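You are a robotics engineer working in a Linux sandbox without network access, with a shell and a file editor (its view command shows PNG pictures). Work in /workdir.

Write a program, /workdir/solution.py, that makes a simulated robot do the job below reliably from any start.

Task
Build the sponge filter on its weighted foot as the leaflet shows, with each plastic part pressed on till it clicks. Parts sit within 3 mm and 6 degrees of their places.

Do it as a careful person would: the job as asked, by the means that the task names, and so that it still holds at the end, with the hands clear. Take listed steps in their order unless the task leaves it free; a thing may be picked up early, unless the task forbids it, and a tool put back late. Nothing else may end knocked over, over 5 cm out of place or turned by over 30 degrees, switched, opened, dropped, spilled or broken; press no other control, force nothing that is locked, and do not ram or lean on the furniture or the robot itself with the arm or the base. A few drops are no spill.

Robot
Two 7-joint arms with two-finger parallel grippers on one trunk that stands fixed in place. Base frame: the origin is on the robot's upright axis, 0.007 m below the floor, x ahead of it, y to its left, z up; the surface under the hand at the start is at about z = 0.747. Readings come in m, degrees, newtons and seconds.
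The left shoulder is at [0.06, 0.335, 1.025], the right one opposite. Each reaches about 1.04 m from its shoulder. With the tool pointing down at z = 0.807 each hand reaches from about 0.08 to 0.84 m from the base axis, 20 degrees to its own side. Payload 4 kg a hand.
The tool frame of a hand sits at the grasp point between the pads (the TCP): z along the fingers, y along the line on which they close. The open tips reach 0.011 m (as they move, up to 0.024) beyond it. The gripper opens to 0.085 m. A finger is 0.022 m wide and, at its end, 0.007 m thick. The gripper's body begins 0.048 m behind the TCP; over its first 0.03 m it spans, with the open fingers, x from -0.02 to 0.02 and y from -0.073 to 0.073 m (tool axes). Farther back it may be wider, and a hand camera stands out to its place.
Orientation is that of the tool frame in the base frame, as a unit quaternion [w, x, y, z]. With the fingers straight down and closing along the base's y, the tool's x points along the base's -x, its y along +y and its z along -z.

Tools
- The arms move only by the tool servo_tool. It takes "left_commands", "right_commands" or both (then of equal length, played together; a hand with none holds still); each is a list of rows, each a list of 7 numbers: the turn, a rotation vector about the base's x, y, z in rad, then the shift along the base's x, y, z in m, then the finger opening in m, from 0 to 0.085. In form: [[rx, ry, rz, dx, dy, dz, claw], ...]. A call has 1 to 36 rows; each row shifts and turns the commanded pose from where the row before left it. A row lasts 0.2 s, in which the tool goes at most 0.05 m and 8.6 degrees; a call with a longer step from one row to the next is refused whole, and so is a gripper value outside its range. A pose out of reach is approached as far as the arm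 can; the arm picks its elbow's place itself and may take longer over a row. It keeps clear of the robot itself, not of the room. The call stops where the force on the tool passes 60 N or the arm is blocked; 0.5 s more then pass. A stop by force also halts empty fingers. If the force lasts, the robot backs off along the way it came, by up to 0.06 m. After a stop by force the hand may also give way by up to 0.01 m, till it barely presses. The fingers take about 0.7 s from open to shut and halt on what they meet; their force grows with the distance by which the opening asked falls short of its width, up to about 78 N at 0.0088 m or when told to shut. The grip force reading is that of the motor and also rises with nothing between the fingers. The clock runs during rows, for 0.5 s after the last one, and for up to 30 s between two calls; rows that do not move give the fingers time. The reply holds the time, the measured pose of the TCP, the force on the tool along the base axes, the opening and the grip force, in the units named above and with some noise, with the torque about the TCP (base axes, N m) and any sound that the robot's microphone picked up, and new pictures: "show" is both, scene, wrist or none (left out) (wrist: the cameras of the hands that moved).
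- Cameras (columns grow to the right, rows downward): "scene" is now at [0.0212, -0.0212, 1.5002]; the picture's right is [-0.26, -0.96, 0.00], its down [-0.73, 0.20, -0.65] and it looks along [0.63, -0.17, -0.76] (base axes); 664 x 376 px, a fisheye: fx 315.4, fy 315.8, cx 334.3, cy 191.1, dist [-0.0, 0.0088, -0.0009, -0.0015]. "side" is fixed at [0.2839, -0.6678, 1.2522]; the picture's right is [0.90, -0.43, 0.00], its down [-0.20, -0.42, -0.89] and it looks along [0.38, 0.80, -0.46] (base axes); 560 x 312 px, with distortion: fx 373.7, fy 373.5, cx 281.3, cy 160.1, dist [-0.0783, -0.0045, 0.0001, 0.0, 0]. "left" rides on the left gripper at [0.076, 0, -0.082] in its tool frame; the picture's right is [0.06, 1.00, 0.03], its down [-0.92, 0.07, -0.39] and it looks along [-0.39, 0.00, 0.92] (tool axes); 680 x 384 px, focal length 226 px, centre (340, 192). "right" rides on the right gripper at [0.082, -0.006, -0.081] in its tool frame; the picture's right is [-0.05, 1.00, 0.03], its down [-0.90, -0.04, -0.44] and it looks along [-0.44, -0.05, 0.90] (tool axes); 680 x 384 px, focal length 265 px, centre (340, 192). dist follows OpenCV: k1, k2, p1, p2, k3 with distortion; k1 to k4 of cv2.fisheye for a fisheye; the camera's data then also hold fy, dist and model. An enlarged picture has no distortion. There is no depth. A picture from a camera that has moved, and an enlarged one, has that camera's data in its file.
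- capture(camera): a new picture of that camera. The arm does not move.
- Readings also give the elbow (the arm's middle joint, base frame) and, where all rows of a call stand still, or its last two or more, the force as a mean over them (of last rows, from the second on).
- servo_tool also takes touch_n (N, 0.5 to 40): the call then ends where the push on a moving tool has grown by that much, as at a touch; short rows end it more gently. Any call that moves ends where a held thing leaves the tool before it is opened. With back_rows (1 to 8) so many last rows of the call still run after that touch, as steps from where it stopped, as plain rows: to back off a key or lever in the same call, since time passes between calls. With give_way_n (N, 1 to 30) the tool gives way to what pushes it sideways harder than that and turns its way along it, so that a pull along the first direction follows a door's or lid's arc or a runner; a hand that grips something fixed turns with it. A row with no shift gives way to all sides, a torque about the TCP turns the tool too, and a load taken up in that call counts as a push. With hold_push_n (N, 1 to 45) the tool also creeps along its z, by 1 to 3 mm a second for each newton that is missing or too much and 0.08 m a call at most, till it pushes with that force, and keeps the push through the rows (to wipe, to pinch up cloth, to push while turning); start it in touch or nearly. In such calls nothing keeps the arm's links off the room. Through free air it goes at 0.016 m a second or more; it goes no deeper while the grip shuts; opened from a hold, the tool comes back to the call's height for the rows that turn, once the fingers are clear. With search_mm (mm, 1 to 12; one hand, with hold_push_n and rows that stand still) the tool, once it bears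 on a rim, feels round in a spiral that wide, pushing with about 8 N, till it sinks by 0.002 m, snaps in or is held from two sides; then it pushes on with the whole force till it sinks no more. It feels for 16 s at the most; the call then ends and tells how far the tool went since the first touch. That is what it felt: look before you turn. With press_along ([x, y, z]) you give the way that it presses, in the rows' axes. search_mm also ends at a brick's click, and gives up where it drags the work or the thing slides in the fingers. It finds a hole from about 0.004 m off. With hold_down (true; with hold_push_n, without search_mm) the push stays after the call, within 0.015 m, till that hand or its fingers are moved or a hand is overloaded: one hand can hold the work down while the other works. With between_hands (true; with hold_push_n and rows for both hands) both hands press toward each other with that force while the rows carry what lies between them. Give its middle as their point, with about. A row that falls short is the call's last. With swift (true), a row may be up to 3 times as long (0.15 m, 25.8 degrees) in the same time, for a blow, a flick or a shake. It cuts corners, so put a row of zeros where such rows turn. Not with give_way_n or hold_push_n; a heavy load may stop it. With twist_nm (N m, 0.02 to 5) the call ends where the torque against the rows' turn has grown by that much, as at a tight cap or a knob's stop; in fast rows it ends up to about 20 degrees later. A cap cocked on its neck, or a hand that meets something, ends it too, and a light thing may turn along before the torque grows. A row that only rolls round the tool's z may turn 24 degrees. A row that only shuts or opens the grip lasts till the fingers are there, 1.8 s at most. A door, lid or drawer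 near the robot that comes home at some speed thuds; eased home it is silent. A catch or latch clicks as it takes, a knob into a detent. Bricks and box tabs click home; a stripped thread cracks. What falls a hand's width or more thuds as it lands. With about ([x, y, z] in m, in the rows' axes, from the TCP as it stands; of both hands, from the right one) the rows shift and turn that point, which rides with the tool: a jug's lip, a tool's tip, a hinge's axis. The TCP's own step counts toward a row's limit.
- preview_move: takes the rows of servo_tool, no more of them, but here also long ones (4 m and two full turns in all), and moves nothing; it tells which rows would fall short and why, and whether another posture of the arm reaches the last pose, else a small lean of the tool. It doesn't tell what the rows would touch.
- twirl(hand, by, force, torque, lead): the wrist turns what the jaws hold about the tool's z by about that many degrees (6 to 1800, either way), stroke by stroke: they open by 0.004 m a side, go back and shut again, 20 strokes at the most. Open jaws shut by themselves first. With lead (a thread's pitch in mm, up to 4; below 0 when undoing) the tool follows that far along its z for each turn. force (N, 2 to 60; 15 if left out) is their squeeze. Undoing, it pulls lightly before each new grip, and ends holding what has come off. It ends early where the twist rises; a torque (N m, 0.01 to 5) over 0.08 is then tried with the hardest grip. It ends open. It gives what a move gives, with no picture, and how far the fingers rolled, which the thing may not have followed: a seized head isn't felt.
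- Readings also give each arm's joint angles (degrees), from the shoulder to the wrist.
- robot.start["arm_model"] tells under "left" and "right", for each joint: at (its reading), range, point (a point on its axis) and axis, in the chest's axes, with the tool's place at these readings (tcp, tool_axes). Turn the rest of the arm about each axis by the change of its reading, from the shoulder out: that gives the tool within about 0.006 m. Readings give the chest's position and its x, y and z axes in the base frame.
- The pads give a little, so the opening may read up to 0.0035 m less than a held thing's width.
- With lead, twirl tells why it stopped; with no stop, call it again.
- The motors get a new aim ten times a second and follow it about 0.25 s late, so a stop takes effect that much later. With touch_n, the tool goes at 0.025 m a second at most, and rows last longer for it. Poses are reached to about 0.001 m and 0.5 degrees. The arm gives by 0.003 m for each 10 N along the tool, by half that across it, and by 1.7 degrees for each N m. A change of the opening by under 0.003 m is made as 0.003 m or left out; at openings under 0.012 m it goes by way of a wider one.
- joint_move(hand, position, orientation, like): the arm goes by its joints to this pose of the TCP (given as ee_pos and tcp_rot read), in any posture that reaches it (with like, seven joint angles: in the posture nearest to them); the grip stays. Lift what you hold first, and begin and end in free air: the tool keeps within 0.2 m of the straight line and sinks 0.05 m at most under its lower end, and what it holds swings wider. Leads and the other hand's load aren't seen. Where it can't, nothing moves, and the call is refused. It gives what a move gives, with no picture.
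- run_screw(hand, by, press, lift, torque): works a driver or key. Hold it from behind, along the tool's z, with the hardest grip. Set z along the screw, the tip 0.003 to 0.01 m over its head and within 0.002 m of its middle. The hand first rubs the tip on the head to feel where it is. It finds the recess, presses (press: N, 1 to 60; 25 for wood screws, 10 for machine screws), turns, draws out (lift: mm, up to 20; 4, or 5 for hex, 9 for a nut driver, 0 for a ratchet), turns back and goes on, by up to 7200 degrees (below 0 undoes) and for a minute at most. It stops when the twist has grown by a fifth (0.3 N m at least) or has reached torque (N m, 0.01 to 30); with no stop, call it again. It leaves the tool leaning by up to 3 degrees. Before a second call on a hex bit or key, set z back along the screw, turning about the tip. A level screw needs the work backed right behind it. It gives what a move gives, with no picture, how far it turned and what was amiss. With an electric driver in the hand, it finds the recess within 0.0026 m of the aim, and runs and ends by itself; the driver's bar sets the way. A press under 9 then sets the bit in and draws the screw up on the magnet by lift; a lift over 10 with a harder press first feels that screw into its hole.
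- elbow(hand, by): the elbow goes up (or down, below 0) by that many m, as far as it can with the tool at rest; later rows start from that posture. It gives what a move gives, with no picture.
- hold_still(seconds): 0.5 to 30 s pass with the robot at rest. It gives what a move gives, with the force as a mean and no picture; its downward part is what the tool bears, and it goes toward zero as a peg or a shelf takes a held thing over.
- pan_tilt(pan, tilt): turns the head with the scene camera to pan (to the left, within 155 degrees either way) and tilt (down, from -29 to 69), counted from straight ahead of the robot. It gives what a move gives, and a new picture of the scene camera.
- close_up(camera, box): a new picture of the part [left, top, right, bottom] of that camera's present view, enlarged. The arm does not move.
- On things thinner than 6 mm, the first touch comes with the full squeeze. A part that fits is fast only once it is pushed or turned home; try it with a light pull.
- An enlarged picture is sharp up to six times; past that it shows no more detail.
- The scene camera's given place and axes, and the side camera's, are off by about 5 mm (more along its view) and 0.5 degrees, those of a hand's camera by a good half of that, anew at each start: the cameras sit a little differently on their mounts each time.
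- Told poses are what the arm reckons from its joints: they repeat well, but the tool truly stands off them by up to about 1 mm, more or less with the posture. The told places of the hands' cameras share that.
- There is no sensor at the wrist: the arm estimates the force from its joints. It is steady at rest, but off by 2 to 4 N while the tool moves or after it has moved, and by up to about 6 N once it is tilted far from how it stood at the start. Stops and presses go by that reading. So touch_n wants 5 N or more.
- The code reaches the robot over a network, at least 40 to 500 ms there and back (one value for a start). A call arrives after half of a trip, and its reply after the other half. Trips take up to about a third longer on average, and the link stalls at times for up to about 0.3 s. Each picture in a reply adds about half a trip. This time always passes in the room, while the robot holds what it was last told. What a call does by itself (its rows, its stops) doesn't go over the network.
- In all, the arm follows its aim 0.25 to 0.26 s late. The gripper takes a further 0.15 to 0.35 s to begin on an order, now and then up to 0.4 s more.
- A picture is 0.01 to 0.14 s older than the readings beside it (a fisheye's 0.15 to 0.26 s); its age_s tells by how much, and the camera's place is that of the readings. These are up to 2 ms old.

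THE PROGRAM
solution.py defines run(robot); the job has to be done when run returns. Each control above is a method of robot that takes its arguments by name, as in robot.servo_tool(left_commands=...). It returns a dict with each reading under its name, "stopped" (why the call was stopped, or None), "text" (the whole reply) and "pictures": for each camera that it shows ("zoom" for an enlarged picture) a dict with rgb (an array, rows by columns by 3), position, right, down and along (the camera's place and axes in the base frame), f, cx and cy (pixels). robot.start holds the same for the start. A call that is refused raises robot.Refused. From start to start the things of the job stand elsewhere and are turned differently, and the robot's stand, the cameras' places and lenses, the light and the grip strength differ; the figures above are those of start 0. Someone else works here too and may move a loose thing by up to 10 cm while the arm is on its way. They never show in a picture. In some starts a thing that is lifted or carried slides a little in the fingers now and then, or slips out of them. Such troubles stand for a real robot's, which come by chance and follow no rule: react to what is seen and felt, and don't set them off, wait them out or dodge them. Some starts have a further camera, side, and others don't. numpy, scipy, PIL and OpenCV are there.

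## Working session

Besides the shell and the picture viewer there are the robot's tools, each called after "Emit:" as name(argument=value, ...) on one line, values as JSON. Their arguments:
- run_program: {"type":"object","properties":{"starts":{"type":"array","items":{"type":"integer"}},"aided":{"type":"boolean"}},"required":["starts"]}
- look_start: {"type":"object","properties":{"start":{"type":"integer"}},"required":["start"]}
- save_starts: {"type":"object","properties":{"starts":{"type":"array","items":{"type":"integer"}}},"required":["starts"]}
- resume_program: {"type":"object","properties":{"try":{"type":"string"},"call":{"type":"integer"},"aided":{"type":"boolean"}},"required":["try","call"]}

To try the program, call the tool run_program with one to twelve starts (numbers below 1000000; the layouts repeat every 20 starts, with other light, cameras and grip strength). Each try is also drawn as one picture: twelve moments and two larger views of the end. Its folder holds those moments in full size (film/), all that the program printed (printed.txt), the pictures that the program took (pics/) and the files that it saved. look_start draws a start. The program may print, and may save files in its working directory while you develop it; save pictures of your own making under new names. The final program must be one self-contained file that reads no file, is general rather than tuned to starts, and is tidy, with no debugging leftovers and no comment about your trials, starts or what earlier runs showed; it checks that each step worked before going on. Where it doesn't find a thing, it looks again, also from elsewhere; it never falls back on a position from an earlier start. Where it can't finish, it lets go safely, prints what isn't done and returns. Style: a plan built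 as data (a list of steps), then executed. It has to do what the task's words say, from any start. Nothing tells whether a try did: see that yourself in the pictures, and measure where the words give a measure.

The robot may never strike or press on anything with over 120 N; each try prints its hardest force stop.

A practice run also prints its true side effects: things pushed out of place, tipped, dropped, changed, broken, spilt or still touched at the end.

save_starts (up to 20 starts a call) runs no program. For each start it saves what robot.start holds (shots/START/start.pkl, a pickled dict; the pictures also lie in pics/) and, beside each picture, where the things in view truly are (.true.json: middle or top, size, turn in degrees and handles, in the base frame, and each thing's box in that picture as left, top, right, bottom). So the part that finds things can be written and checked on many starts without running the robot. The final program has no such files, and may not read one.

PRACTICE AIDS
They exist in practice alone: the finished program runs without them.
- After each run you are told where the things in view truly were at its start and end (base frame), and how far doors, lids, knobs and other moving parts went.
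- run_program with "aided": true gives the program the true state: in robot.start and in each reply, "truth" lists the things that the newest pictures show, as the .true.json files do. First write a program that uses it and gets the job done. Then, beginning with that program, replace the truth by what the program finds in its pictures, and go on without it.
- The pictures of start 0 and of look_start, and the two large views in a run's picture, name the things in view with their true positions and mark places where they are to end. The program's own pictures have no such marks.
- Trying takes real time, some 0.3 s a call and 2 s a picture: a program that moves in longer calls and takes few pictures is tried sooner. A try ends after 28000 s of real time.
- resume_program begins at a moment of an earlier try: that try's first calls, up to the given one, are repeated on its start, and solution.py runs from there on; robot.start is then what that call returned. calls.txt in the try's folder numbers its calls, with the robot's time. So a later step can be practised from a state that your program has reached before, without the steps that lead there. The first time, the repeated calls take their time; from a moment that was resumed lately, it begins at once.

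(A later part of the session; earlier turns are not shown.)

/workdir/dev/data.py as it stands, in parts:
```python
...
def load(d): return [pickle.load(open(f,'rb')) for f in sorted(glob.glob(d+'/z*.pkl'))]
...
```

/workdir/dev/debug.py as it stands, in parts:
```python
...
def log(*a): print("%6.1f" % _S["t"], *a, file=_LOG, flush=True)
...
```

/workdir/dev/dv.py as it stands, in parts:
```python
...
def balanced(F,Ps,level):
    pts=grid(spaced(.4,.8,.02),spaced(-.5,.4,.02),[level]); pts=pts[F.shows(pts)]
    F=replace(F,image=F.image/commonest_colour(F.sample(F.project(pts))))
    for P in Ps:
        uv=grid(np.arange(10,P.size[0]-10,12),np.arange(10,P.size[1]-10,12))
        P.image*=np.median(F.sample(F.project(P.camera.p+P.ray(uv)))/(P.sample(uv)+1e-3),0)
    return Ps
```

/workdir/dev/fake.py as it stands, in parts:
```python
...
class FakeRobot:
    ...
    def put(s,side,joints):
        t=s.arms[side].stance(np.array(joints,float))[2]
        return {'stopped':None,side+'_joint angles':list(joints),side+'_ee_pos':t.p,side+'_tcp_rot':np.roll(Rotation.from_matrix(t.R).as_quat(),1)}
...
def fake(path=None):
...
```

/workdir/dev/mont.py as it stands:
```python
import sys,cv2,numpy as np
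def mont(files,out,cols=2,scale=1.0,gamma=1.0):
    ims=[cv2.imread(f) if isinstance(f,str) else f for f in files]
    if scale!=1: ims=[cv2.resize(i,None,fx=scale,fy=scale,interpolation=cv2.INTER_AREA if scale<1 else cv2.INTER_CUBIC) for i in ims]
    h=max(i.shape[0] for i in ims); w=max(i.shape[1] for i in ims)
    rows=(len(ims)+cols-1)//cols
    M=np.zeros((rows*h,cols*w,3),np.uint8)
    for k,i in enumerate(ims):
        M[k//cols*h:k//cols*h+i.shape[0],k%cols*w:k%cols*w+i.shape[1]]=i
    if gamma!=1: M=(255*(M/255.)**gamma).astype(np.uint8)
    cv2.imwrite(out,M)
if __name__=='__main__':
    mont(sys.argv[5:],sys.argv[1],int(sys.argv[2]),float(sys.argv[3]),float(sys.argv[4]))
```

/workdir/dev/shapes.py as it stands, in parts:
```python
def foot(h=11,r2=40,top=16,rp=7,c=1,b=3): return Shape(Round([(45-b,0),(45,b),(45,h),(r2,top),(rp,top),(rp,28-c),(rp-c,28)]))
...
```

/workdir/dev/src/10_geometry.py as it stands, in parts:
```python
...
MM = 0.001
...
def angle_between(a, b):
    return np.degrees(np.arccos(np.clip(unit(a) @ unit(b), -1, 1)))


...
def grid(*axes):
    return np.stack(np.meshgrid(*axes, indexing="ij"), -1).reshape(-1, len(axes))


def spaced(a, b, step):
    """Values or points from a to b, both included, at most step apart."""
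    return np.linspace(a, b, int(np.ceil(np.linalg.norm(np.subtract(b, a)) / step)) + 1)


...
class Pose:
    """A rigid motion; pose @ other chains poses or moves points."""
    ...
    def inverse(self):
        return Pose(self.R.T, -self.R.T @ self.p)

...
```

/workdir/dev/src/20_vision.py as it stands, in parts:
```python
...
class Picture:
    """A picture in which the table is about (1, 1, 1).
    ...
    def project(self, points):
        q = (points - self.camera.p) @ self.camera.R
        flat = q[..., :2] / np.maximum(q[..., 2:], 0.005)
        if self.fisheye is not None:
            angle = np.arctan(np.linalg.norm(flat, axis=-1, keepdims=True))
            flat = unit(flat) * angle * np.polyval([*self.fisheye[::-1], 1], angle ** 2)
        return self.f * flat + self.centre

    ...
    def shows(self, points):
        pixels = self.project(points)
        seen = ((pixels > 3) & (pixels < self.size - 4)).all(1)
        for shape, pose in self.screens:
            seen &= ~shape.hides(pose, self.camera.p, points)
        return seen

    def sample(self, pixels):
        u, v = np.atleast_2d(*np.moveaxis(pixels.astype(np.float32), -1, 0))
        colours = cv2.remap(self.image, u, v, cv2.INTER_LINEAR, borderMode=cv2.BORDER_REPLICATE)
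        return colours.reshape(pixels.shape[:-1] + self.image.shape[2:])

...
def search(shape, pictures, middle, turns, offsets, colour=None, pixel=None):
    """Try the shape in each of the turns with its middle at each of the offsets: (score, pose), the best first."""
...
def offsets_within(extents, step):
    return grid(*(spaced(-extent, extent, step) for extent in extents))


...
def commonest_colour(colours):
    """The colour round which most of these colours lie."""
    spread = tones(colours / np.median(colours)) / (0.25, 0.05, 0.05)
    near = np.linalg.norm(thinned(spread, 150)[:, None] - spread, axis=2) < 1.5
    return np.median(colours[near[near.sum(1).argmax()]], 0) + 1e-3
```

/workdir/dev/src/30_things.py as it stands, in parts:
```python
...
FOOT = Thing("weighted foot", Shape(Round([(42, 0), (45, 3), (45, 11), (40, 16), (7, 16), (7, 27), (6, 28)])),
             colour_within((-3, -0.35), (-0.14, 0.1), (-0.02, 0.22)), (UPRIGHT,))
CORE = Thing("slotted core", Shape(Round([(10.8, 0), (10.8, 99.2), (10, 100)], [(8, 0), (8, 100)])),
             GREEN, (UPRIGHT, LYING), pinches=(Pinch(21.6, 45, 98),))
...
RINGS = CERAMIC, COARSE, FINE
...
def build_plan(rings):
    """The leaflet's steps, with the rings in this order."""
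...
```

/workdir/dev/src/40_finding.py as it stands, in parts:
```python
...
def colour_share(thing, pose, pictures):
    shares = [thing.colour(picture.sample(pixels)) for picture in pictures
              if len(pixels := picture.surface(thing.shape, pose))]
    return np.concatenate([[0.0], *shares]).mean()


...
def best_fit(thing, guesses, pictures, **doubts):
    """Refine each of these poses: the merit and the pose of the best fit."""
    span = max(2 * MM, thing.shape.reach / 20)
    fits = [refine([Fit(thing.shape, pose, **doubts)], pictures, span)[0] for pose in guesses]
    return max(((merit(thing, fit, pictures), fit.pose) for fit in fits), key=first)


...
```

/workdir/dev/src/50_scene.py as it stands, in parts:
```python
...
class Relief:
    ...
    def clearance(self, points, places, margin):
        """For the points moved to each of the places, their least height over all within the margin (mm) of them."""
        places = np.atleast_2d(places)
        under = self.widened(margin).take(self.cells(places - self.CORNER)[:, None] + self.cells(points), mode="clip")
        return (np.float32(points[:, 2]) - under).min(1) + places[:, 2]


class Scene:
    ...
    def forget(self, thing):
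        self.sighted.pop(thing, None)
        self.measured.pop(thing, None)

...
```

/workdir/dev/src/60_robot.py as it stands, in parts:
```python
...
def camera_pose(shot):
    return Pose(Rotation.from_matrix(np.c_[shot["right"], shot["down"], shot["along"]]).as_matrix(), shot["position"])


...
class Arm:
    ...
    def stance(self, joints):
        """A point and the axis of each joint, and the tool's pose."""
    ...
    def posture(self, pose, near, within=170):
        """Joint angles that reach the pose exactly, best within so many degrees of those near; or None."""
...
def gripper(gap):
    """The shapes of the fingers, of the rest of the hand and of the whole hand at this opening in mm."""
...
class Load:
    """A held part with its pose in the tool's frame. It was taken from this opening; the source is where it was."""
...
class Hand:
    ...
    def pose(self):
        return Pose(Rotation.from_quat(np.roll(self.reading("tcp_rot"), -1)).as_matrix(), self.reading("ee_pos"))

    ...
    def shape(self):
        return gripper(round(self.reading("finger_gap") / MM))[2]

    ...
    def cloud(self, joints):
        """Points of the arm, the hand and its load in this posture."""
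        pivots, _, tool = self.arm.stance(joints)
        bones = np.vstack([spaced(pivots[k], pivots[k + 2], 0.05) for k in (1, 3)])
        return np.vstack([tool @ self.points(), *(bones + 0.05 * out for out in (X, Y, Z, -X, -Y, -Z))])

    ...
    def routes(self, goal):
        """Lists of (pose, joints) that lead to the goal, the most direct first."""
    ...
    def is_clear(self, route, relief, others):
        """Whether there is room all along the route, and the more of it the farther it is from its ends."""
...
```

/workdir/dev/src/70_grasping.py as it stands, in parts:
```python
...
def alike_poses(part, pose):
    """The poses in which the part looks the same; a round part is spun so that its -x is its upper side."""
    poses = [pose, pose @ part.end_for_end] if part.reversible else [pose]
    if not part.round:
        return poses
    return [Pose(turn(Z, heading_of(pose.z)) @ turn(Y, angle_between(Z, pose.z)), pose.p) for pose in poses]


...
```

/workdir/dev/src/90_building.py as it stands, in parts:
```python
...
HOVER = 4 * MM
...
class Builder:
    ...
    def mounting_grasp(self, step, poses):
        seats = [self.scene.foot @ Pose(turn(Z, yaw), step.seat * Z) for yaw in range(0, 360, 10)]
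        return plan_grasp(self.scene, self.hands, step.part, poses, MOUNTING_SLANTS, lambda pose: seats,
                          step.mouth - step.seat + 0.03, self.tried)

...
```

```bash
cd /workdir && cat > dev/runpics.py <<'EOF'
exec(open('/workdir/dev/fake.py').read())
import json,re
_r,_b,_=fake(); MOUNT={h.side:h.mount for h in _b.hands}
def calib(run):
    out={}
    for l in open(run+'/log.txt'):
        m=re.match(r'.*calib (\w+) \[(.*)\] \[(.*)\]',l)
        if m: out[m[1]]=Pose(Rotation.from_rotvec(np.radians(np.array(m[3].split(),float))).as_matrix(),np.array(m[2].split(),float)*MM)
    return out
def shot(path):
    d=json.load(open(path+'.json')); d['rgb']=cv2.imread(path+'.png')[...,::-1]; return d
def hand_views(run):
    """[(n, side, whole, [zooms])]"""
    cal=calib(run); out=[]
    for f in sorted(glob.glob(run+'/pics/*.png')):
        n,k=os.path.basename(f)[:-4].split('_')
        if n=='000': continue
        if k=='zoom': out[-1][3].append(f[:-4])
        else: out.append((n,k,f[:-4],[]))
    return [v for v in out if v[1] in cal],cal
def load_view(v,cal,doubt):
    s=shot(v[2]); T=camera_pose(s)@MOUNT[v[1]].inverse; corr=T@cal[v[1]].inverse@T.inverse
    mk=lambda s:Picture(np.float32(s['rgb'])/150,corr@camera_pose(s),s['f'],np.array([s['cx'],s['cy']])-.5,doubt=doubt,screens=((gripper(85)[2],T),))
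    W=mk(s); Zs=balanced(W,[mk(shot(z)) for z in v[3]],.74)
    pts=grid(spaced(.4,.8,.02),spaced(-.4,.4,.02),[.74]); W.image/=commonest_colour(W.sample(W.project(pts[W.shows(pts)])))
    return W,Zs
EOF
cat > dev/e1.py <<'EOF'
exec(open('/workdir/dev/runpics.py').read())
run='runs/028_start30'; V,cal=hand_views(run); V=[v for v in V if len(v[3])==1]
Ps=[load_view(v,cal,1.5*MM)[1][0] for v in V[:2]]
true=np.array([691.6+2,-52.1+1.2,746.2-3.2])*MM
for d in [(0,0,0),(3,0,0),(0,3,0),(0,0,3),(-3,0,0),(0,-3,0),(0,0,-3)]:
    for kw in ({},dict(swing=.3)):
        m,p=best_fit(FOOT,[Pose(p=true+np.array(d)*MM)],Ps,**kw); print(d,'%.2f'%m,(p.p-true)/MM,'%.1f'%angle_between(Z,p.z),end=' | ')
    print()
offsets=offsets_within((0.035,0.035,0.02),FOOT.shape.reach/28)
for dbt in (1.5,0):
    h=search(FOOT.shape,[replace(P,doubt=dbt*MM) for P in Ps],true+FOOT.shape.middle,[np.eye(3)],offsets,FOOT.colour); print(h[0][0],(h[0][1].p-true)/MM)
    h=search(FOOT.shape,[replace(P,doubt=dbt*MM) for P in Ps],true+FOOT.shape.middle,[np.eye(3)],offsets); print(h[0][0],(h[0][1].p-true)/MM)
for P in Ps:
    m,p=best_fit(FOOT,[Pose(p=true)],[P],swing=.3); print(m,(p.p-true)/MM, colour_share(FOOT,p,[P]))
EOF
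OMP_NUM_THREADS=1 python3 dev/e1.py
```

```text
(0, 0, 0) 0.84 [-0.1 -0.1 -0.4] 0.1 | (0, 0, 0) 0.84 [-0.1 -0.1 -0.4] 0.1 | 
(3, 0, 0) 0.30 [ 1.  -0.5  0.3] 1.3 | (3, 0, 0) 0.32 [ 0.8 -0.3  0.1] 0.1 | 
(0, 3, 0) 0.41 [ 0.4  1.7 -1. ] 1.5 | (0, 3, 0) 0.30 [ 0.2  1.5 -0.4] 0.1 | 
(0, 0, 3) 0.84 [-0.1 -0.1 -0.3] 0.1 | (0, 0, 3) 0.84 [-0.1 -0.1 -0.3] 0.1 | 
(-3, 0, 0) 0.48 [-1.2 -0.2  0.2] 2.6 | (-3, 0, 0) 0.36 [-2.1 -0.2  0.9] 0.1 | 
(0, -3, 0) 0.34 [-0.  -1.4  0.1] 0.6 | (0, -3, 0) 0.33 [-0.  -1.4  0.1] 0.1 | 
(0, 0, -3) 0.84 [-0.1 -0.1 -0.4] 0.1 | (0, 0, -3) 0.84 [-0.1 -0.1 -0.4] 0.1 | 
0.85488653 [-2.5 -0.9  3.9]
0.65891206 [ 0.2 -0.1 -0.1]
0.85488653 [-2.4 -0.8  4. ]
0.6531415 [-0.8 -0.8  1.6]
0.8464940671134521 [ 0.1 -0.2 -0.7] 0.9969844445376329
0.8226368226606832 [-0.2 -0.1 -0.3] 0.9969602987337648
```

```bash
cd /workdir && cat > dev/e2.py <<'EOF'
exec(open('/workdir/dev/fake.py').read())
r,b,part=fake('runs/028_start20/d006_scene.pkl'); L,R=b.hands; sc=b.scene
step=build_plan(RINGS)[0]
g=b.mounting_grasp(step,alike_poses(CORE,sc.measured[CORE])); sc.forget(CORE)
R.load=Load(CORE,g.hold.inverse,g.width,g.opening,g.pose); b.link.readings['right_finger_gap']=.0216
over=Pose(g.goal.R,sc.foot.p+(step.mouth+HOVER)*Z)@g.hold
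b.link.readings.update(r.put('right',R.arm.posture(over,np.array([12,51,-6,102,46,-41,-17]),20)))
b.link.readings.update(r.put('left',[40,67,-5,130,-27,-92,-4]))
print(R.pose.p,R.joints)
relief,others=sc.relief(),KDTree(R.cloud(R.joints))
def parts(j):
    c=L.cloud(j); return np.array([relief.clearance(c,0*Z,18)[0]-.012,others.query(c)[0].min()-.035])/MM
goal=L.arm.stance(np.array([-14,63,0,105,83,-73,-13.]))[2]
for k,route in enumerate(L.routes(goal)):
    ps=[L.joints,*(j for _,j in route)]
    if k<14:
        print(k,len(route),L.is_clear(route,relief,others),[np.round(p.p*1000) for p,_ in route][:-1],route[-1][1])
        print(np.round(np.array([parts(j) for a,c in zip(ps,ps[1:]) for j in spaced(a,c,10)]).T).astype(int))
EOF
OMP_NUM_THREADS=1 python3 dev/e2.py; grep -h -B3 SETBACK runs/028_start2[478]/log.txt runs/028_start3[13]/log.txt runs/028_start2[13]/log.txt| cut -c1-150 | head -120
```

```text
[0.7 0.  0.8] [ 12.1  55.1  -6.1 101.5  43.5 -43.5 -13.5]
0 1 False [] [-10.   63.    5.8 105.2  80.8 -77.7 -13.7]
[[ 23  23  26  30  34  39  40  33  29  29  15  13   9   3]
 [ 20   1 -15 -28 -26 -29 -33 -27 -32 -33 -17   9  41  78]]
1 2 False [array([585., 104., 827.])] [-10.   63.    5.8 105.2  80.8 -77.7 -13.7]
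[[23 25 28 30 33 30 29 25 25 16 17 15 15 15  7  3]
 [20 10  5  0 -1  3 14 29 29 22 20 22 28 40 56 78]]
2 2 False [array([560.,  45., 827.])] [-10.   63.    5.8 105.2  80.8 -77.7 -13.7]
[[ 23  41  41  40  42  44  48  51  50  43  37  35  19  16  11   3]
 [ 20   8   8  -7 -23 -30 -29 -28 -28 -30 -30 -31 -17   9  40  78]]
3 2 False [array([611., 163., 827.])] [-10.   63.    5.8 105.2  80.8 -77.7 -13.7]
[[ 23  23  26  30  34  39  40  33  29  29  15  13   9   3   3]
 [ 20   1 -15 -28 -26 -29 -33 -27 -32 -33 -17   9  41  78  78]]
4 3 False [array([560.,  45., 827.]), array([611., 163., 827.])] [-10.   63.    5.8 105.2  80.8 -77.7 -13.7]
[[ 23  41  41  40  42  44  48  51  50  43  37  35  19  16  11   3   3]
 [ 20   8   8  -7 -23 -30 -29 -28 -28 -30 -30 -31 -17   9  40  78  78]]
5 4 False [array([560.,  45., 827.]), array([585., 104., 827.]), array([611., 163., 827.])] [-10.   63.    5.8 105.2  80.8 -77.7 -13.7]
[[23 41 41 40 41 41 41 35 31 25 25 16 17 15 15 15  7  3  3]
 [20  8  8  0 -4 -6 -5  1 13 29 29 22 20 22 28 40 56 78 78]]
6 2 False [array([531., 163., 827.])] [-10.   63.    5.8 105.2  80.8 -77.7 -13.7]
[[ 23  23  24  26  29  32  35  24  25  15  12  12  11  19  19   8   6   3]
 [ 20   8  -1  -9 -13 -13 -14 -12  -1  16  38  64  86 111 111 105  92  78]]
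7 2 False [array([585., 104., 877.])] [-10.   63.    5.8 105.2  80.8 -77.7 -13.7]
[[ 23  31  40  49  58  67  70  74  75  75  60  54  44  37  23  14   3]
 [ 20   6  -6 -15 -18 -10  -1  12  27  27  21  20  22  27  38  55  78]]
8 2 False [array([560.,  45., 877.])] [-10.   63.    5.8 105.2  80.8 -77.7 -13.7]
[[ 23  57  91  91  89  88  88  88  88  84  72  63  56  34  26  15   3]
 [ 20  -5  -7  -7 -26 -29 -30 -28 -31 -30 -32 -32 -32 -18   7  40  78]]
9 2 False [array([611., 163., 877.])] [-10.   63.    5.8 105.2  80.8 -77.7 -13.7]
[[ 23  27  34  43  52  61  64  60  63  67  56  58  57  53  53   3]
 [ 20  -2 -21 -32 -29 -30 -29 -31 -28 -30 -13  11  40  73  73  78]]
10 3 False [array([560.,  45., 877.]), array([611., 163., 877.])] [-10.   63.    5.8 105.2  80.8 -77.7 -13.7]
[[ 23  57  91  91  93  96 101 105 110 108  98  97  94  75  70  63  53  53   3]
 [ 20  -5  -7  -7 -25 -23 -31 -26 -30 -27 -30 -30 -17  -9  13  41  73  73  78]]
11 4 False [array([560.,  45., 877.]), array([585., 104., 877.]), array([611., 163., 877.])] [-10.   63.    5.8 105.2  80.8 -77.7 -13.7]
[[ 23  57  91  91  92  93  94  94  88  83  75  75  67  68  66  66  59  57  53  53   3]
 [ 20  -5  -7  -7 -17 -20 -16 -11  -3  11  27  27  22  20  23  30  41  54  73  73  78]]
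12 2 False [array([531., 163., 877.])] [-10.   63.    5.8 105.2  80.8 -77.7 -13.7]
[[ 23  28  34  41  48  56  64  68  61  58  59  58  60  69  69  43  24   3]
 [ 20   4  -9 -17 -26 -31 -26 -19  -3  14  37  59  80 106 106  99  90  78]]
13 2 False [array([585., 104., 927.])] [-10.   63.    5.8 105.2  80.8 -77.7 -13.7]
[[ 23  38  54  70  85 100 109 118 125 125 104  88  74  60  38  22   3]
 [ 20   0 -18 -21 -20 -14   0  15  35  35  28  24  23  28  37  54  78]]
 282.5    jm left [373.  83. 970.] [ 37.   1.   0. 130.  -7.  19.  10.] 
 286.3    jm right [ 352. -413. 1003.] [-13. -17.   2. 137.   3.  30.  -3.] 
 290.1    jm left [331. 429. 999.] [-11. -20.   9. 139.   2.  31.   2.] 
 290.1 SETBACK the ceramic ring is not to be found
--
 732.5  GRASP air stone left cost 4.3 w 12/26 in tool [-30.9  -0.   18.4] pick tilt 75 roll 0 place tilt 75 hd -55 5.0s 44
 745.7    jm right [ 486. -698.  978.] [-37.  18.   7. 120.  47.  -6.  -7.] 
 749.5    jm right [ 360. -440. 1050.] [-19. -12.   1. 120.   0.  52.   0.] 
 751.4 SETBACK the left hand finds no clear way
--
 116.3    jm right [695. 159. 871.] [ 27.  61.  -6.  91.  25. -48.  -7.] 
 125.0    jm left [657. 315. 845.] [-32.  66.  -5.  85. -76.  75. 150.] 
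 125.0  follow True [701.1 166.7 743.3] 0.0s 
 125.0 SETBACK the left hand finds no clear way
 129.2    jm right [695. 159. 871.] [ 27.  61.  -6.  91.  25. -48.  -7.] 
 129.2  follow True [701.1 166.7 743.3] 0.0s 
 129.2 SETBACK the left hand finds no clear way
 132.9    jm right [695. 159. 871.] [ 27.  61.  -6.  91.  25. -48.  -7.] 
 132.9  follow True [701.1 166.7 743.3] 0.0s 
 132.9 SETBACK the left hand finds no clear way
 136.5    jm right [695. 159. 871.] [ 27.  61.  -6.  91.  25. -48.  -7.] 
 136.5  follow True [701.1 166.7 743.3] 0.0s 
 136.5 SETBACK the left hand finds no clear way
--
1007.7  again 0.72 [ 0.3 -0.6  0.1] err[-0.8 -0.6  0.6] tilt 90.0/90 d069
1012.0  check gap 19.5 of 20.0 asked 15.0 F 16
1014.1    jm right [853. -66. 960.] [   9.   64.   -6.   26.  -19.   63. -136.] 
1014.1 SETBACK joint_move was refused: it found no way there; nothing moved
1018.3    jm right [ 989. -176. 1036.] [  12.   62.    0.   31.   17.   31. -108.] 
1022.0    jm right [1022. -107. 1165.] [ 15.  61.   6.  35.  53.   0. -81.] 
1022.0 SETBACK the right arm fell short: None
1023.7    ! servo_tool stopped in row 3 (right hand): the arm was blocked; the comm heard None
1023.7 SETBACK joint_move was refused: it found no way there; nothing moved
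--
 132.9    jm left [367.  69. 970.] [ 34.   2.   0. 129. -24.  21.  37.] 
 136.2    jm right [ 387. -460.  977.] [-24.  -6.   2. 135. -13.  22.  20.] 
 140.5    jm left [348. 397. 999.] [ -7. -18.   2. 138.   9.  30. -14.] 
 140.5 SETBACK the weighted foot is not to be found
--
 275.4    jm left [ 505.  305. 1050.] [-19.   1.   1. 126. 112. -38. -94.] OFF 13
 280.4    jm left [649. 170. 795.] [-13.  68.   0. 101.  76. -72. -11.] 
 280.4  follow True [731.6  50.5 738.5] 0.0s 
 280.4 SETBACK the left hand finds no clear way
 285.4    jm right [727.  46. 881.] [ 20.  58.   0.  98.  31. -54. -13.] 
 285.4  follow True [731.6  50.5 738.5] 0.0s 
 285.4 SETBACK the left hand finds no clear way
 290.7    jm right [727.  46. 881.] [ 20.  58.   0.  98.  31. -54. -13.] 
 290.7  follow True [731.6  50.5 738.5] 0.0s 
 290.7 SETBACK the left hand finds no clear way
 295.9    jm right [727.  46. 881.] [ 20.  58.   0.  98.  31. -54. -13.] 
 295.9  follow True [731.6  50.5 738.5] 0.0s 
 295.9 SETBACK the left hand finds no clear way
--
 822.2  follow True [731.6  50.5 738.5] 0.1s 
 822.2  held NONE 0.17 sup [21.] d [ 0.  -0.3 -1.6] [-4.4 -3.7 -0. ] rel [ -2.9   9.5 161.2] TRUE[-125.  310.    9.] 0 foot[0.731, 0.05, 0.753] 0 view
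 822.2  check gap 55.2 of 57.0 asked 54.7 F 0
 822.2 SETBACK the fine sponge sits badly in the fingers
--
 843.7  follow True [731.6  50.5 738.5] 0.1s 
 843.7  held NONE 0.18 sup [21.] d [-1.  -1.1 -0.7] [-3.  -2.5 -0. ] rel [ -3.6   7.7 162.1] TRUE[-125.  310.    9.] 0 foot[0.731, 0.05, 0.753] 0 view
 843.7  check gap 55.2 of 57.0 asked 54.7 F 0
 851.8 SETBACK the fine sponge is not in the fingers
--
1365.0  check gap 19.6 of 20.0 asked 15.0 F 52
1367.6    jm right [775. -79. 833.] [  6.  57. -19.  64.   5.  33.  18.] 
1370.1    jm right [737. -17. 958.] [ -9.  49. -42.  89.  17.   2.  17.] 
1370.1 SETBACK joint_move was refused: it found no way there; nothing moved
1373.3    jm right [796. -10. 938.] [  4.  57. -20.  92.  23. -41.   5.] 
1373.3 SETBACK joint_move was refused: it found no way there; nothing moved
--
1798.4    jm right [694. -75. 832.] [  2.  48. -21.  95. -42.   3. -59.] 
1801.0    jm right [754. -69. 897.] [ -0.  49. -27.  98. -10. -21. -67.] 
1803.9    jm right [ 724.   40. 1038.] [ -2.  50. -34. 101.  29. -44. -81.] 
1803.9 SETBACK joint_move was refused: it found no way there; nothing moved
--
 727.8  follow True [699.4  38.6 741.3] 0.1s 
 727.8  held NONE 0.14 sup [17.] d [-3.  -2.6 -1.4] [-1.4 -1.1  0.1] rel [ -7.3   1.8 163.1] TRUE[-39. 274.   8.] 17 foot[0.7, 0.037, 0.755] 0 views -
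 727.8  check gap 55.2 of 57.0 asked 54.7 F 0
 738.1 SETBACK the fine sponge is not in the fingers
--
1348.7  check gap 19.7 of 20.0 asked 15.0 F 31
1351.8    jm right [ 770. -193.  832.] [  1.  51. -13.  77.   6.  23.  14.] 
1354.6    jm right [721. -90. 937.] [ -8.  43. -31. 101.  21. -11.   4.] 
1354.6 SETBACK joint_move was refused: it found no way there; nothing moved
1358.3    jm right [744. -20. 926.] [  5.  55. -18. 104.  20. -51.   3.] 
1358.3 SETBACK joint_move was refused: it found no way there; nothing moved
--
1509.6  again 0.72 [ 0.1 -0.1 -0. ] err[-7.4 -1.4  2.6] tilt 113.6/113 d084
1515.8  check gap 27.1 of 27.0 asked 22.0 F 31
1520.8    jm right [ 692. -133.  972.] [ 10.  32. -10. 116.  -5. -31. -44.] 
1520.8 SETBACK joint_move was refused: it found no way there; nothing moved
1523.8    jm right [743. -63. 983.] [ 13.  47.  -5. 110.  14. -59. -26.] 
1523.8 SETBACK joint_move was refused: it found no way there; nothing moved
--
1821.8    jm right [645. -16. 937.] [  2.  39. -16.  97. -75.  28. -52.] 
1824.6    jm right [669. -81. 892.] [ -1.  40. -23. 100. -41.   5. -62.] 
1829.2    jm right [ 691.   27. 1089.] [ -7.  43. -39. 106.  27. -40. -82.] 
1829.2 SETBACK joint_move was refused: it found no way there; nothing moved
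--
 115.6    jm right [408. -45. 946.] [ 37.  10.  -1. 125.  -4.  15.   6.] 
 118.6    jm right [ 386. -439.  976.] [  8.  -9.  25. 137.   9.  21.  -6.] 
 122.2    jm left [370. 436. 974.] [-19. -10.   2. 139.  -6.  21.  10.] 
 122.2 SETBACK the weighted foot is not to be found
--
 994.4  GRASP lift tube right cost 1.9 w 20/34 in tool [-46.   -0.   14.9] pick tilt 1 roll 0 place tilt 90 hd 50 0.5s 65
1003.3    jm right [ 408. -440.  821.] [-50.  47.  14. 133.  99. -65.   1.] 
1006.6    jm right [ 446. -411.  821.] [-37.  29. -11. 137.  70. -17. -43.] 
1006.6 SETBACK joint_move was refused: it found no way there; nothing moved
--
1160.6  check gap 26.3 of 27.0 asked 22.0 F 52
1163.0    jm right [ 504. -421.  960.] [-22.  25. -10.  91.  -0.  64.  16.] 
1166.8    jm right [ 633. -512.  982.] [-17.  22.  -5. 108.  48.  13. -27.] 
1166.8 SETBACK joint_move was refused: it found no way there; nothing moved
--
1466.2    jm left [492. -19. 874.] [-18.  54. -55. 110. -11.  11. -38.] 
1468.2    jm left [516. -52. 990.] [-24.  54. -69. 118.  10. -12. -37.] 
1471.1    jm left [559. -58. 951.] [ -8.  58. -45. 124.  23. -55.  -8.] 
1471.1 SETBACK joint_move was refused: it found no way there; nothing moved
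--
 141.7    jm left [369.  66. 937.] [ 39.   6.  -2. 133.  -0.  11.   1.] 
```

```bash
cd /workdir && grep -h -A1 "check gap 5" runs/028*/log.txt | grep check | awk '{print $4,$8,$10}' | tr '\n' ';'; echo; for s in 28 31; do awk '/===== fine/,/===== air stone/' runs/028_start$s/log.txt | grep -vE ' jm | pr | follow True| map | pegs ' | cut -c1-170 | head -14; done; awk '/===== ceramic/,/GRASP/' runs/028_start24/log.txt | grep -vE ' jm | pr | follow True| pegs ' | cut -c1-190; awk '/===== lift/,/===== outlet/' runs/028_start27/log.txt | grep -vE ' pr | follow True| pegs | map | measured' | cut -c1-190 | sed -n 5,32p
```

```text
55.5 52.0 17;55.2 54.7 0;55.2 54.7 0;55.2 54.7 0;55.2 54.7 1;55.7 52.0 19;55.2 54.7 1;55.2 54.7 1;55.4 52.0 20;55.4 54.7 0;55.8 54.7 1;56.9 52.0 28;55.4 54.7 0;55.4 54.7 0;56.7 52.0 19;55.5 54.7 0;55.5 54.7 0;56.8 52.0 46;55.6 54.7 1;55.2 54.7 0;55.2 54.7 0;55.2 54.7 0;55.2 54.7 1;56.9 52.0 31;53.5 54.7 1;55.2 54.7 0;55.2 54.7 0;55.2 54.7 1;56.8 52.0 47;55.7 54.7 0;54.0 54.7 1;
 736.9 ===== fine sponge
 784.5  measured fine sponge 0.85 err[-0.4  0.2 -0.3] tilt 0.0/0 0.5s d041
 784.5  measured board 0.65 err[-3.5  0.3 -1. ] tilt 0.0/0 0.9s d042
 784.5  GRASP fine sponge left cost 0.8 w 57/71 in tool [-17.2  -0.   16.1] pick tilt 65 roll 0 place tilt 65 hd -50 1.6s 43
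 792.2  again 0.83 [ 0.1 -0.1  0.2] err[-0.4  0.1 -0.3] tilt 0.1/0 d044
 796.5  again 0.81 [0.1 0.1 0.1] err[-0.3  0.2 -0.2] tilt 0.1/0 d045
 801.2  check gap 55.2 of 57.0 asked 54.7 F 0
 822.2  held NONE 0.17 sup [21.] d [ 0.  -0.3 -1.6] [-4.4 -3.7 -0. ] rel [ -2.9   9.5 161.2] TRUE[-125.  310.    9.] 0 foot[0.731, 0.05, 0.753] 0 views -39/74 70/30 29/20
 822.2  check gap 55.2 of 57.0 asked 54.7 F 0
 822.2 SETBACK the fine sponge sits badly in the fingers
 843.7  held NONE 0.18 sup [21.] d [-1.  -1.1 -0.7] [-3.  -2.5 -0. ] rel [ -3.6   7.7 162.1] TRUE[-125.  310.    9.] 0 foot[0.731, 0.05, 0.753] 0 views -38/75 70/30 29/20
 843.7  check gap 55.2 of 57.0 asked 54.7 F 0
 851.8 SETBACK the fine sponge is not in the fingers
 867.4  INSPECT NONE 0.18 sup [22.] d [-3.8 -4.2  5.3] [ 1.1  0.6 -0. ] rel [-2.6 -3.1 76.4] TRUE[-125.  310.    9.] 0 foot[0.731, 0.05, 0.753] 0 views 54/30 14/20 d048
 614.8 ===== fine sponge
 661.7  measured fine sponge 0.86 err[-0.1  1.4  0.4] tilt 17.6/18 1.2s d032
 661.7  measured board 0.61 err[-1.5  3.5  0.8] tilt 0.0/0 1.0s d033
 661.7  GRASP fine sponge left cost 1.6 w 57/71 in tool [-19.  -0.  17.] pick tilt 48 roll 4 place tilt 65 hd -45 0.9s 34
 685.3  again 0.84 [ 0.8 -1.3 -0.3] err[0.7 0.2 0.1] tilt 17.6/18 d035
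 691.1  again 0.83 [-0.3  0.1 -0. ] err[0.4 0.2 0. ] tilt 17.6/18 d036
 696.9  check gap 55.2 of 57.0 asked 54.7 F 0
 727.8  held NONE 0.14 sup [17.] d [-3.  -2.6 -1.4] [-1.4 -1.1  0.1] rel [ -7.3   1.8 163.1] TRUE[-39. 274.   8.] 17 foot[0.7, 0.037, 0.755] 0 views -44/71 74/28 33/18 d0
 727.8  check gap 55.2 of 57.0 asked 54.7 F 0
 738.1 SETBACK the fine sponge is not in the fingers
 754.5  INSPECT NONE 0.17 sup [23.] d [-0.1 -0.3 -0. ] [-0.8  0.5 -0. ] rel [-1.1 -1.2 72.1] TRUE[-39. 274.   8.] 17 foot[0.7, 0.037, 0.755] 0 views 53/28 13/18 d038
 800.1  measured fine sponge 0.85 err[0.  1.6 0.2] tilt 17.2/17 1.2s d040
 800.1  measured board 0.77 err[-0.1  1.4  0.8] tilt 0.0/0 0.9s d041
 800.1  GRASP fine sponge left cost 1.8 w 57/71 in tool [-12.5  -0.   23.8] pick tilt 47 roll 0 place tilt 30 hd -50 0.7s 42
 194.7 ===== ceramic ring
 213.7  map spon:1.19/1.06 spon:.89/.73 ring:.44/.29 cap:1.03/.36 spou:.98/.49 tube:1.02/.38 ston:1.10/.44 inle:1.02/.53 boar:1.13/1.04 boar:1.04/1.03 3.7s d012
 235.3  measured ceramic ring 0.39 NONE 1.2s d013
 290.1 SETBACK the ceramic ring is not to be found
 296.3  map spon:1.18/1.06 spon:.89/.72 ring:.43/.30 cap:1.04/.35 spou:.96/.50 tube:1.03/.36 ston:1.10/.44 inle:1.02/.52 boar:1.13/1.04 boar:1.03/1.03 4.3s d014
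 318.8  measured ceramic ring 0.65 err[ 1.3 -0.5 -0.5] tilt 12.0/12 1.3s d015
 318.8  measured board 0.60 err[-2.8 -1.4 -0.6] tilt 0.0/0 0.9s d016
 318.8  measured fine sponge 0.88 err[ 0.6 -0.2 -0.9] tilt 16.7/17 0.9s 
 318.8  GRASP ceramic ring left cost 2.3 w 57/71 in tool [-15.6  -0.   16. ] pick tilt 43 roll -3 place tilt 55 hd -55 0.6s 17
 966.1    jm right [ 360. -440. 1050.] [ -2. -13.  14. 120.   5.  52.  -6.] 
 973.1    jm right [ 612. -382.  999.] [ 20.  24.  10.  99.  45.  46. -66.] 
 977.1    jm right [745. -33. 814.] [  43.   61.    6.   78.   84.   39. -127.] 
 979.7    jm right [752. -65. 813.] [ 39.  55.  17.  85.  70.  11. -97.] 
 982.0    jm right [774. -88. 883.] [ 35.  49.  27.  92.  56. -17. -68.] 
 985.4    jm right [ 803. -143.  833.] [  6.  60.  12.  67. 109. -47. -79.] 
 985.4  GRASP lift tube right cost 5.4 w 20/34 in tool [-22.9  -0.   37. ] pick tilt 35 roll 0 place tilt 55 hd 60 0.3s 67
 990.5    jm right [ 803. -144.  833.] [  6.  60.  12.  67. 108. -46. -79.] 
 994.7    jm right [ 829. -104.  833.] [ 10.  67.  16.  47. 121. -57. -13.] 
 999.2    jm right [1031. -188.  982.] [ 10.  68.   6.  42.  49.  -4. -70.] 
1003.4    jm right [855. -65. 833.] [   9.   69.   -6.   37.  -23.   48. -128.] 
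1004.4    jm right [855. -65. 809.] [   8.   71.  -11.   38.  -17.   46. -129.] 
1004.4  again 0.79 [-1.4 -0.1  0.2] err[-1.1  0.1  0.5] tilt 89.9/90 d068
1007.7  again 0.72 [ 0.3 -0.6  0.1] err[-0.8 -0.6  0.6] tilt 90.0/90 d069
1012.0  check gap 19.5 of 20.0 asked 15.0 F 16
1014.1    jm right [853. -66. 960.] [   9.   64.   -6.   26.  -19.   63. -136.] 
1014.1 SETBACK joint_move was refused: it found no way there; nothing moved
1018.3    jm right [ 989. -176. 1036.] [  12.   62.    0.   31.   17.   31. -108.] 
1022.0    jm right [1022. -107. 1165.] [ 15.  61.   6.  35.  53.   0. -81.] 
1022.0 SETBACK the right arm fell short: None
1023.7    ! servo_tool stopped in row 3 (right hand): the arm was blocked; the comm heard None
1023.7 SETBACK joint_move was refused: it found no way there; nothing moved
1026.5    jm right [ 905.   72. 1074.] [ 21.  55.  -0.  54.  73. -12. -74.] 
1029.1    jm right [693. 152. 960.] [ 31.  47.   7.  77.  98. -30. -83.] 
1033.5    jm left [ 682.  516. 1029.] [-13.  23.  10. 112.  44. -18. -12.] 
1037.7    jm left [639. 291. 918.] [-24.  59.   6. 104.  83. -88. -18.] 
1041.6    jm left [713. 271. 982.] [-13.  58.  12.  48. 118. -94. -68.] 
1041.6  held  0.79 sup [72. 86.] d [-0.1  0.4 -0.5] [ 0.8 -0.   0. ] rel [  0.2  -0.1 177.7] TRUE[  0.   0. 178.] 3 foot[0.701, 0.167, 0.757] 0 views 55/78 -60/28 -93/58 d070
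```

```bash
cd /workdir && sed -n 1,110p dev/src/10_geometry.py
```

```text
import copy
import itertools
from contextlib import suppress
from dataclasses import dataclass, field, replace
from functools import cache, cached_property
from operator import attrgetter, itemgetter

import cv2
import numpy as np
from scipy.linalg import block_diag
from scipy.spatial import KDTree
from scipy.spatial.transform import Rotation

MM = 0.001
X, Y, Z = np.eye(3)
first = itemgetter(0)


# ---------------------------------------------------------------- geometry

def unit(v):
    v = np.asarray(v, float)
    return v / np.maximum(np.linalg.norm(v, axis=-1, keepdims=True), 1e-12)


def turn(axis, degrees):
    return cv2.Rodrigues(np.radians(degrees) * np.asarray(axis, float))[0]


def rotation_vector(R):
    return Rotation.from_matrix(R).as_rotvec()


def pointing(heading, tilt, roll=0):
    """The turn of a tool that points this far up from straight down; unrolled, it has its camera on top."""
    return turn(Z, heading) @ turn(Y, -tilt) @ turn(X, 180) @ turn(Z, roll)


def angle_between(a, b):
    return np.degrees(np.arccos(np.clip(unit(a) @ unit(b), -1, 1)))


def turn_between(a, b):
    return np.degrees(np.arccos(np.clip(((a.R * b.R).sum() - 1) / 2, -1, 1)))


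def heading_of(v):
    return np.degrees(np.arctan2(v[1], v[0]))


def level_part(v):
    return v * (1, 1, 0)


def grid(*axes):
    return np.stack(np.meshgrid(*axes, indexing="ij"), -1).reshape(-1, len(axes))


def spaced(a, b, step):
    """Values or points from a to b, both included, at most step apart."""
    return np.linspace(a, b, int(np.ceil(np.linalg.norm(np.subtract(b, a)) / step)) + 1)


def thinned(items, count):
    return items[np.linspace(0, len(items) - 1, min(count, len(items))).astype(int)]


def circle(radius, z, count):
    a = np.arange(count) * 2 * np.pi / count
    return np.c_[radius * np.cos(a), radius * np.sin(a), np.full(count, z)]


class Pose:
    """A rigid motion; pose @ other chains poses or moves points."""

    def __init__(self, R=None, p=(0, 0, 0)):
        self.R = np.eye(3) if R is None else np.asarray(R, float)
        self.p = np.asarray(p, float)
        self.x, self.y, self.z = self.R.T

    def __matmul__(self, other):
        if isinstance(other, Pose):
            return Pose(self.R @ other.R, self.R @ other.p + self.p)
        return np.asarray(other) @ self.R.T + self.p

    @property
    def inverse(self):
        return Pose(self.R.T, -self.R.T @ self.p)

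    def shifted(self, by):
        return Pose(self.R, self.p + by)

    def turned(self, R, about):
        return Pose(R @ self.R, R @ (self.p - about) + about)

    def way_to(self, other):
        """The rotation vector and the shift that lead to the other pose."""
        return np.r_[rotation_vector(other.R @ self.R.T), other.p - self.p]

    def halfway_to(self, other):
        way = self.way_to(other) / 2
        return Pose(cv2.Rodrigues(way[:3])[0] @ self.R, self.p + way[3:])

    def tilted_to(self, tilt):
        """Its turn, changed by the least that sets its z at this angle from the vertical."""
        return turn(unit(np.cross(Z, self.z)), tilt - angle_between(Z, self.z)) @ self.R


class Round:
    """A solid of revolution. Its outline runs upward as (radius, height) in mm; marks are circles on its faces."""
```

```bash
cd /workdir; python3 dev/mont.py v/a.png 2 0.6 1 runs/028_start24/d013* runs/028_start24/d015* runs/028_start28/d045* runs/028_start28/d046*
```

```text
(no output)
```

View /workdir/v/a.png

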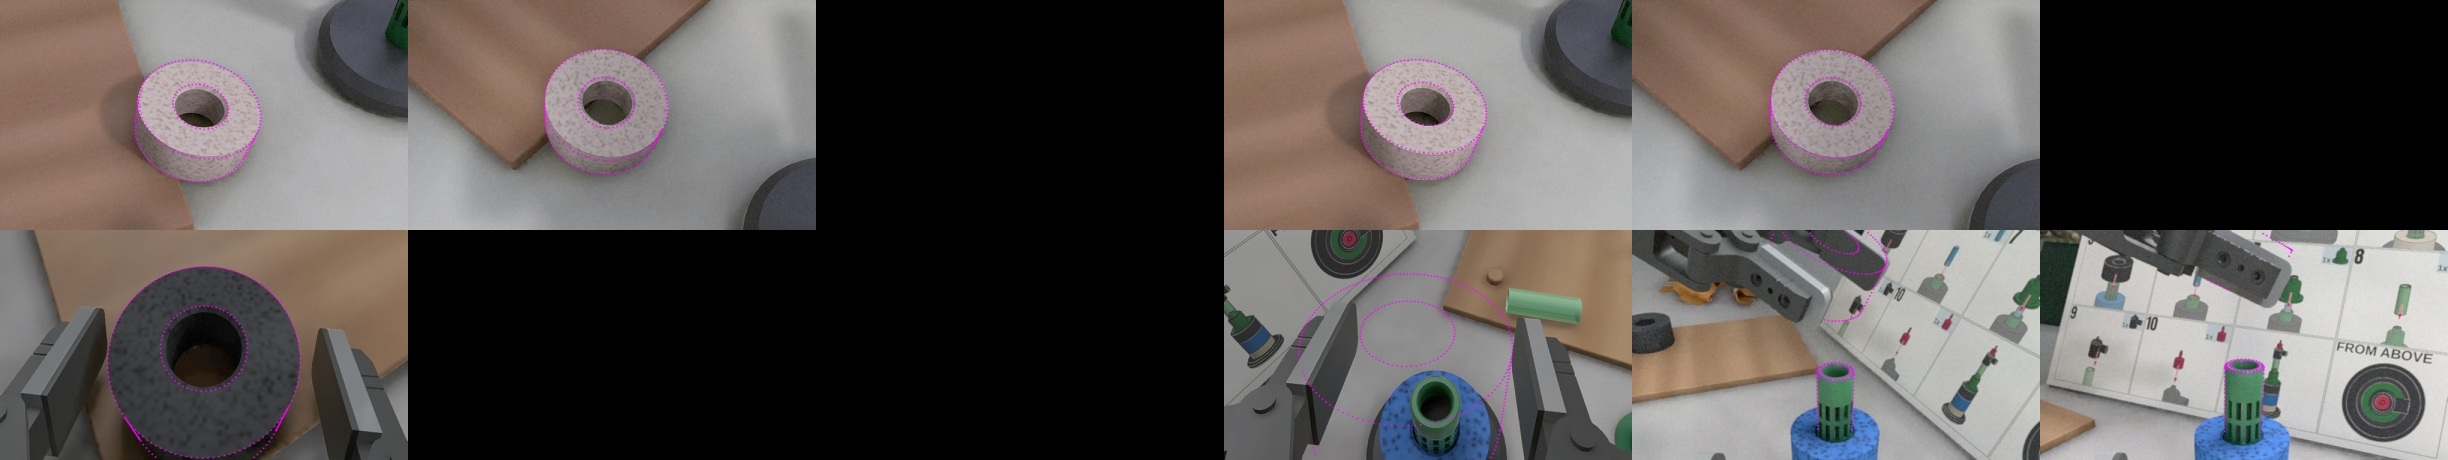

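```bash
cd /workdir && ls runs/028_start27 | grep -v "^d[0-9]"; ls runs/028_start27/film; python3 dev/mont.py v/a.png 2 0.9 1 runs/028_start27/pics/000_scene.png $(ls runs/028_start27/film/* | sed -n '6p') runs/028_start26/pics/000_scene.png $(ls runs/028_start26/film/* | sed -n '11p')
```

```text
calls.txt
film
film.png
log.txt
pics
printed.txt
solution.py
00_0s.png
01_49s.png
02_96s.png
03_158s.png
04_265s.png
05_397s.png
06_543s.png
07_692s.png
08_816s.png
09_966s.png
10_1164s.png
11_1378s.png
```

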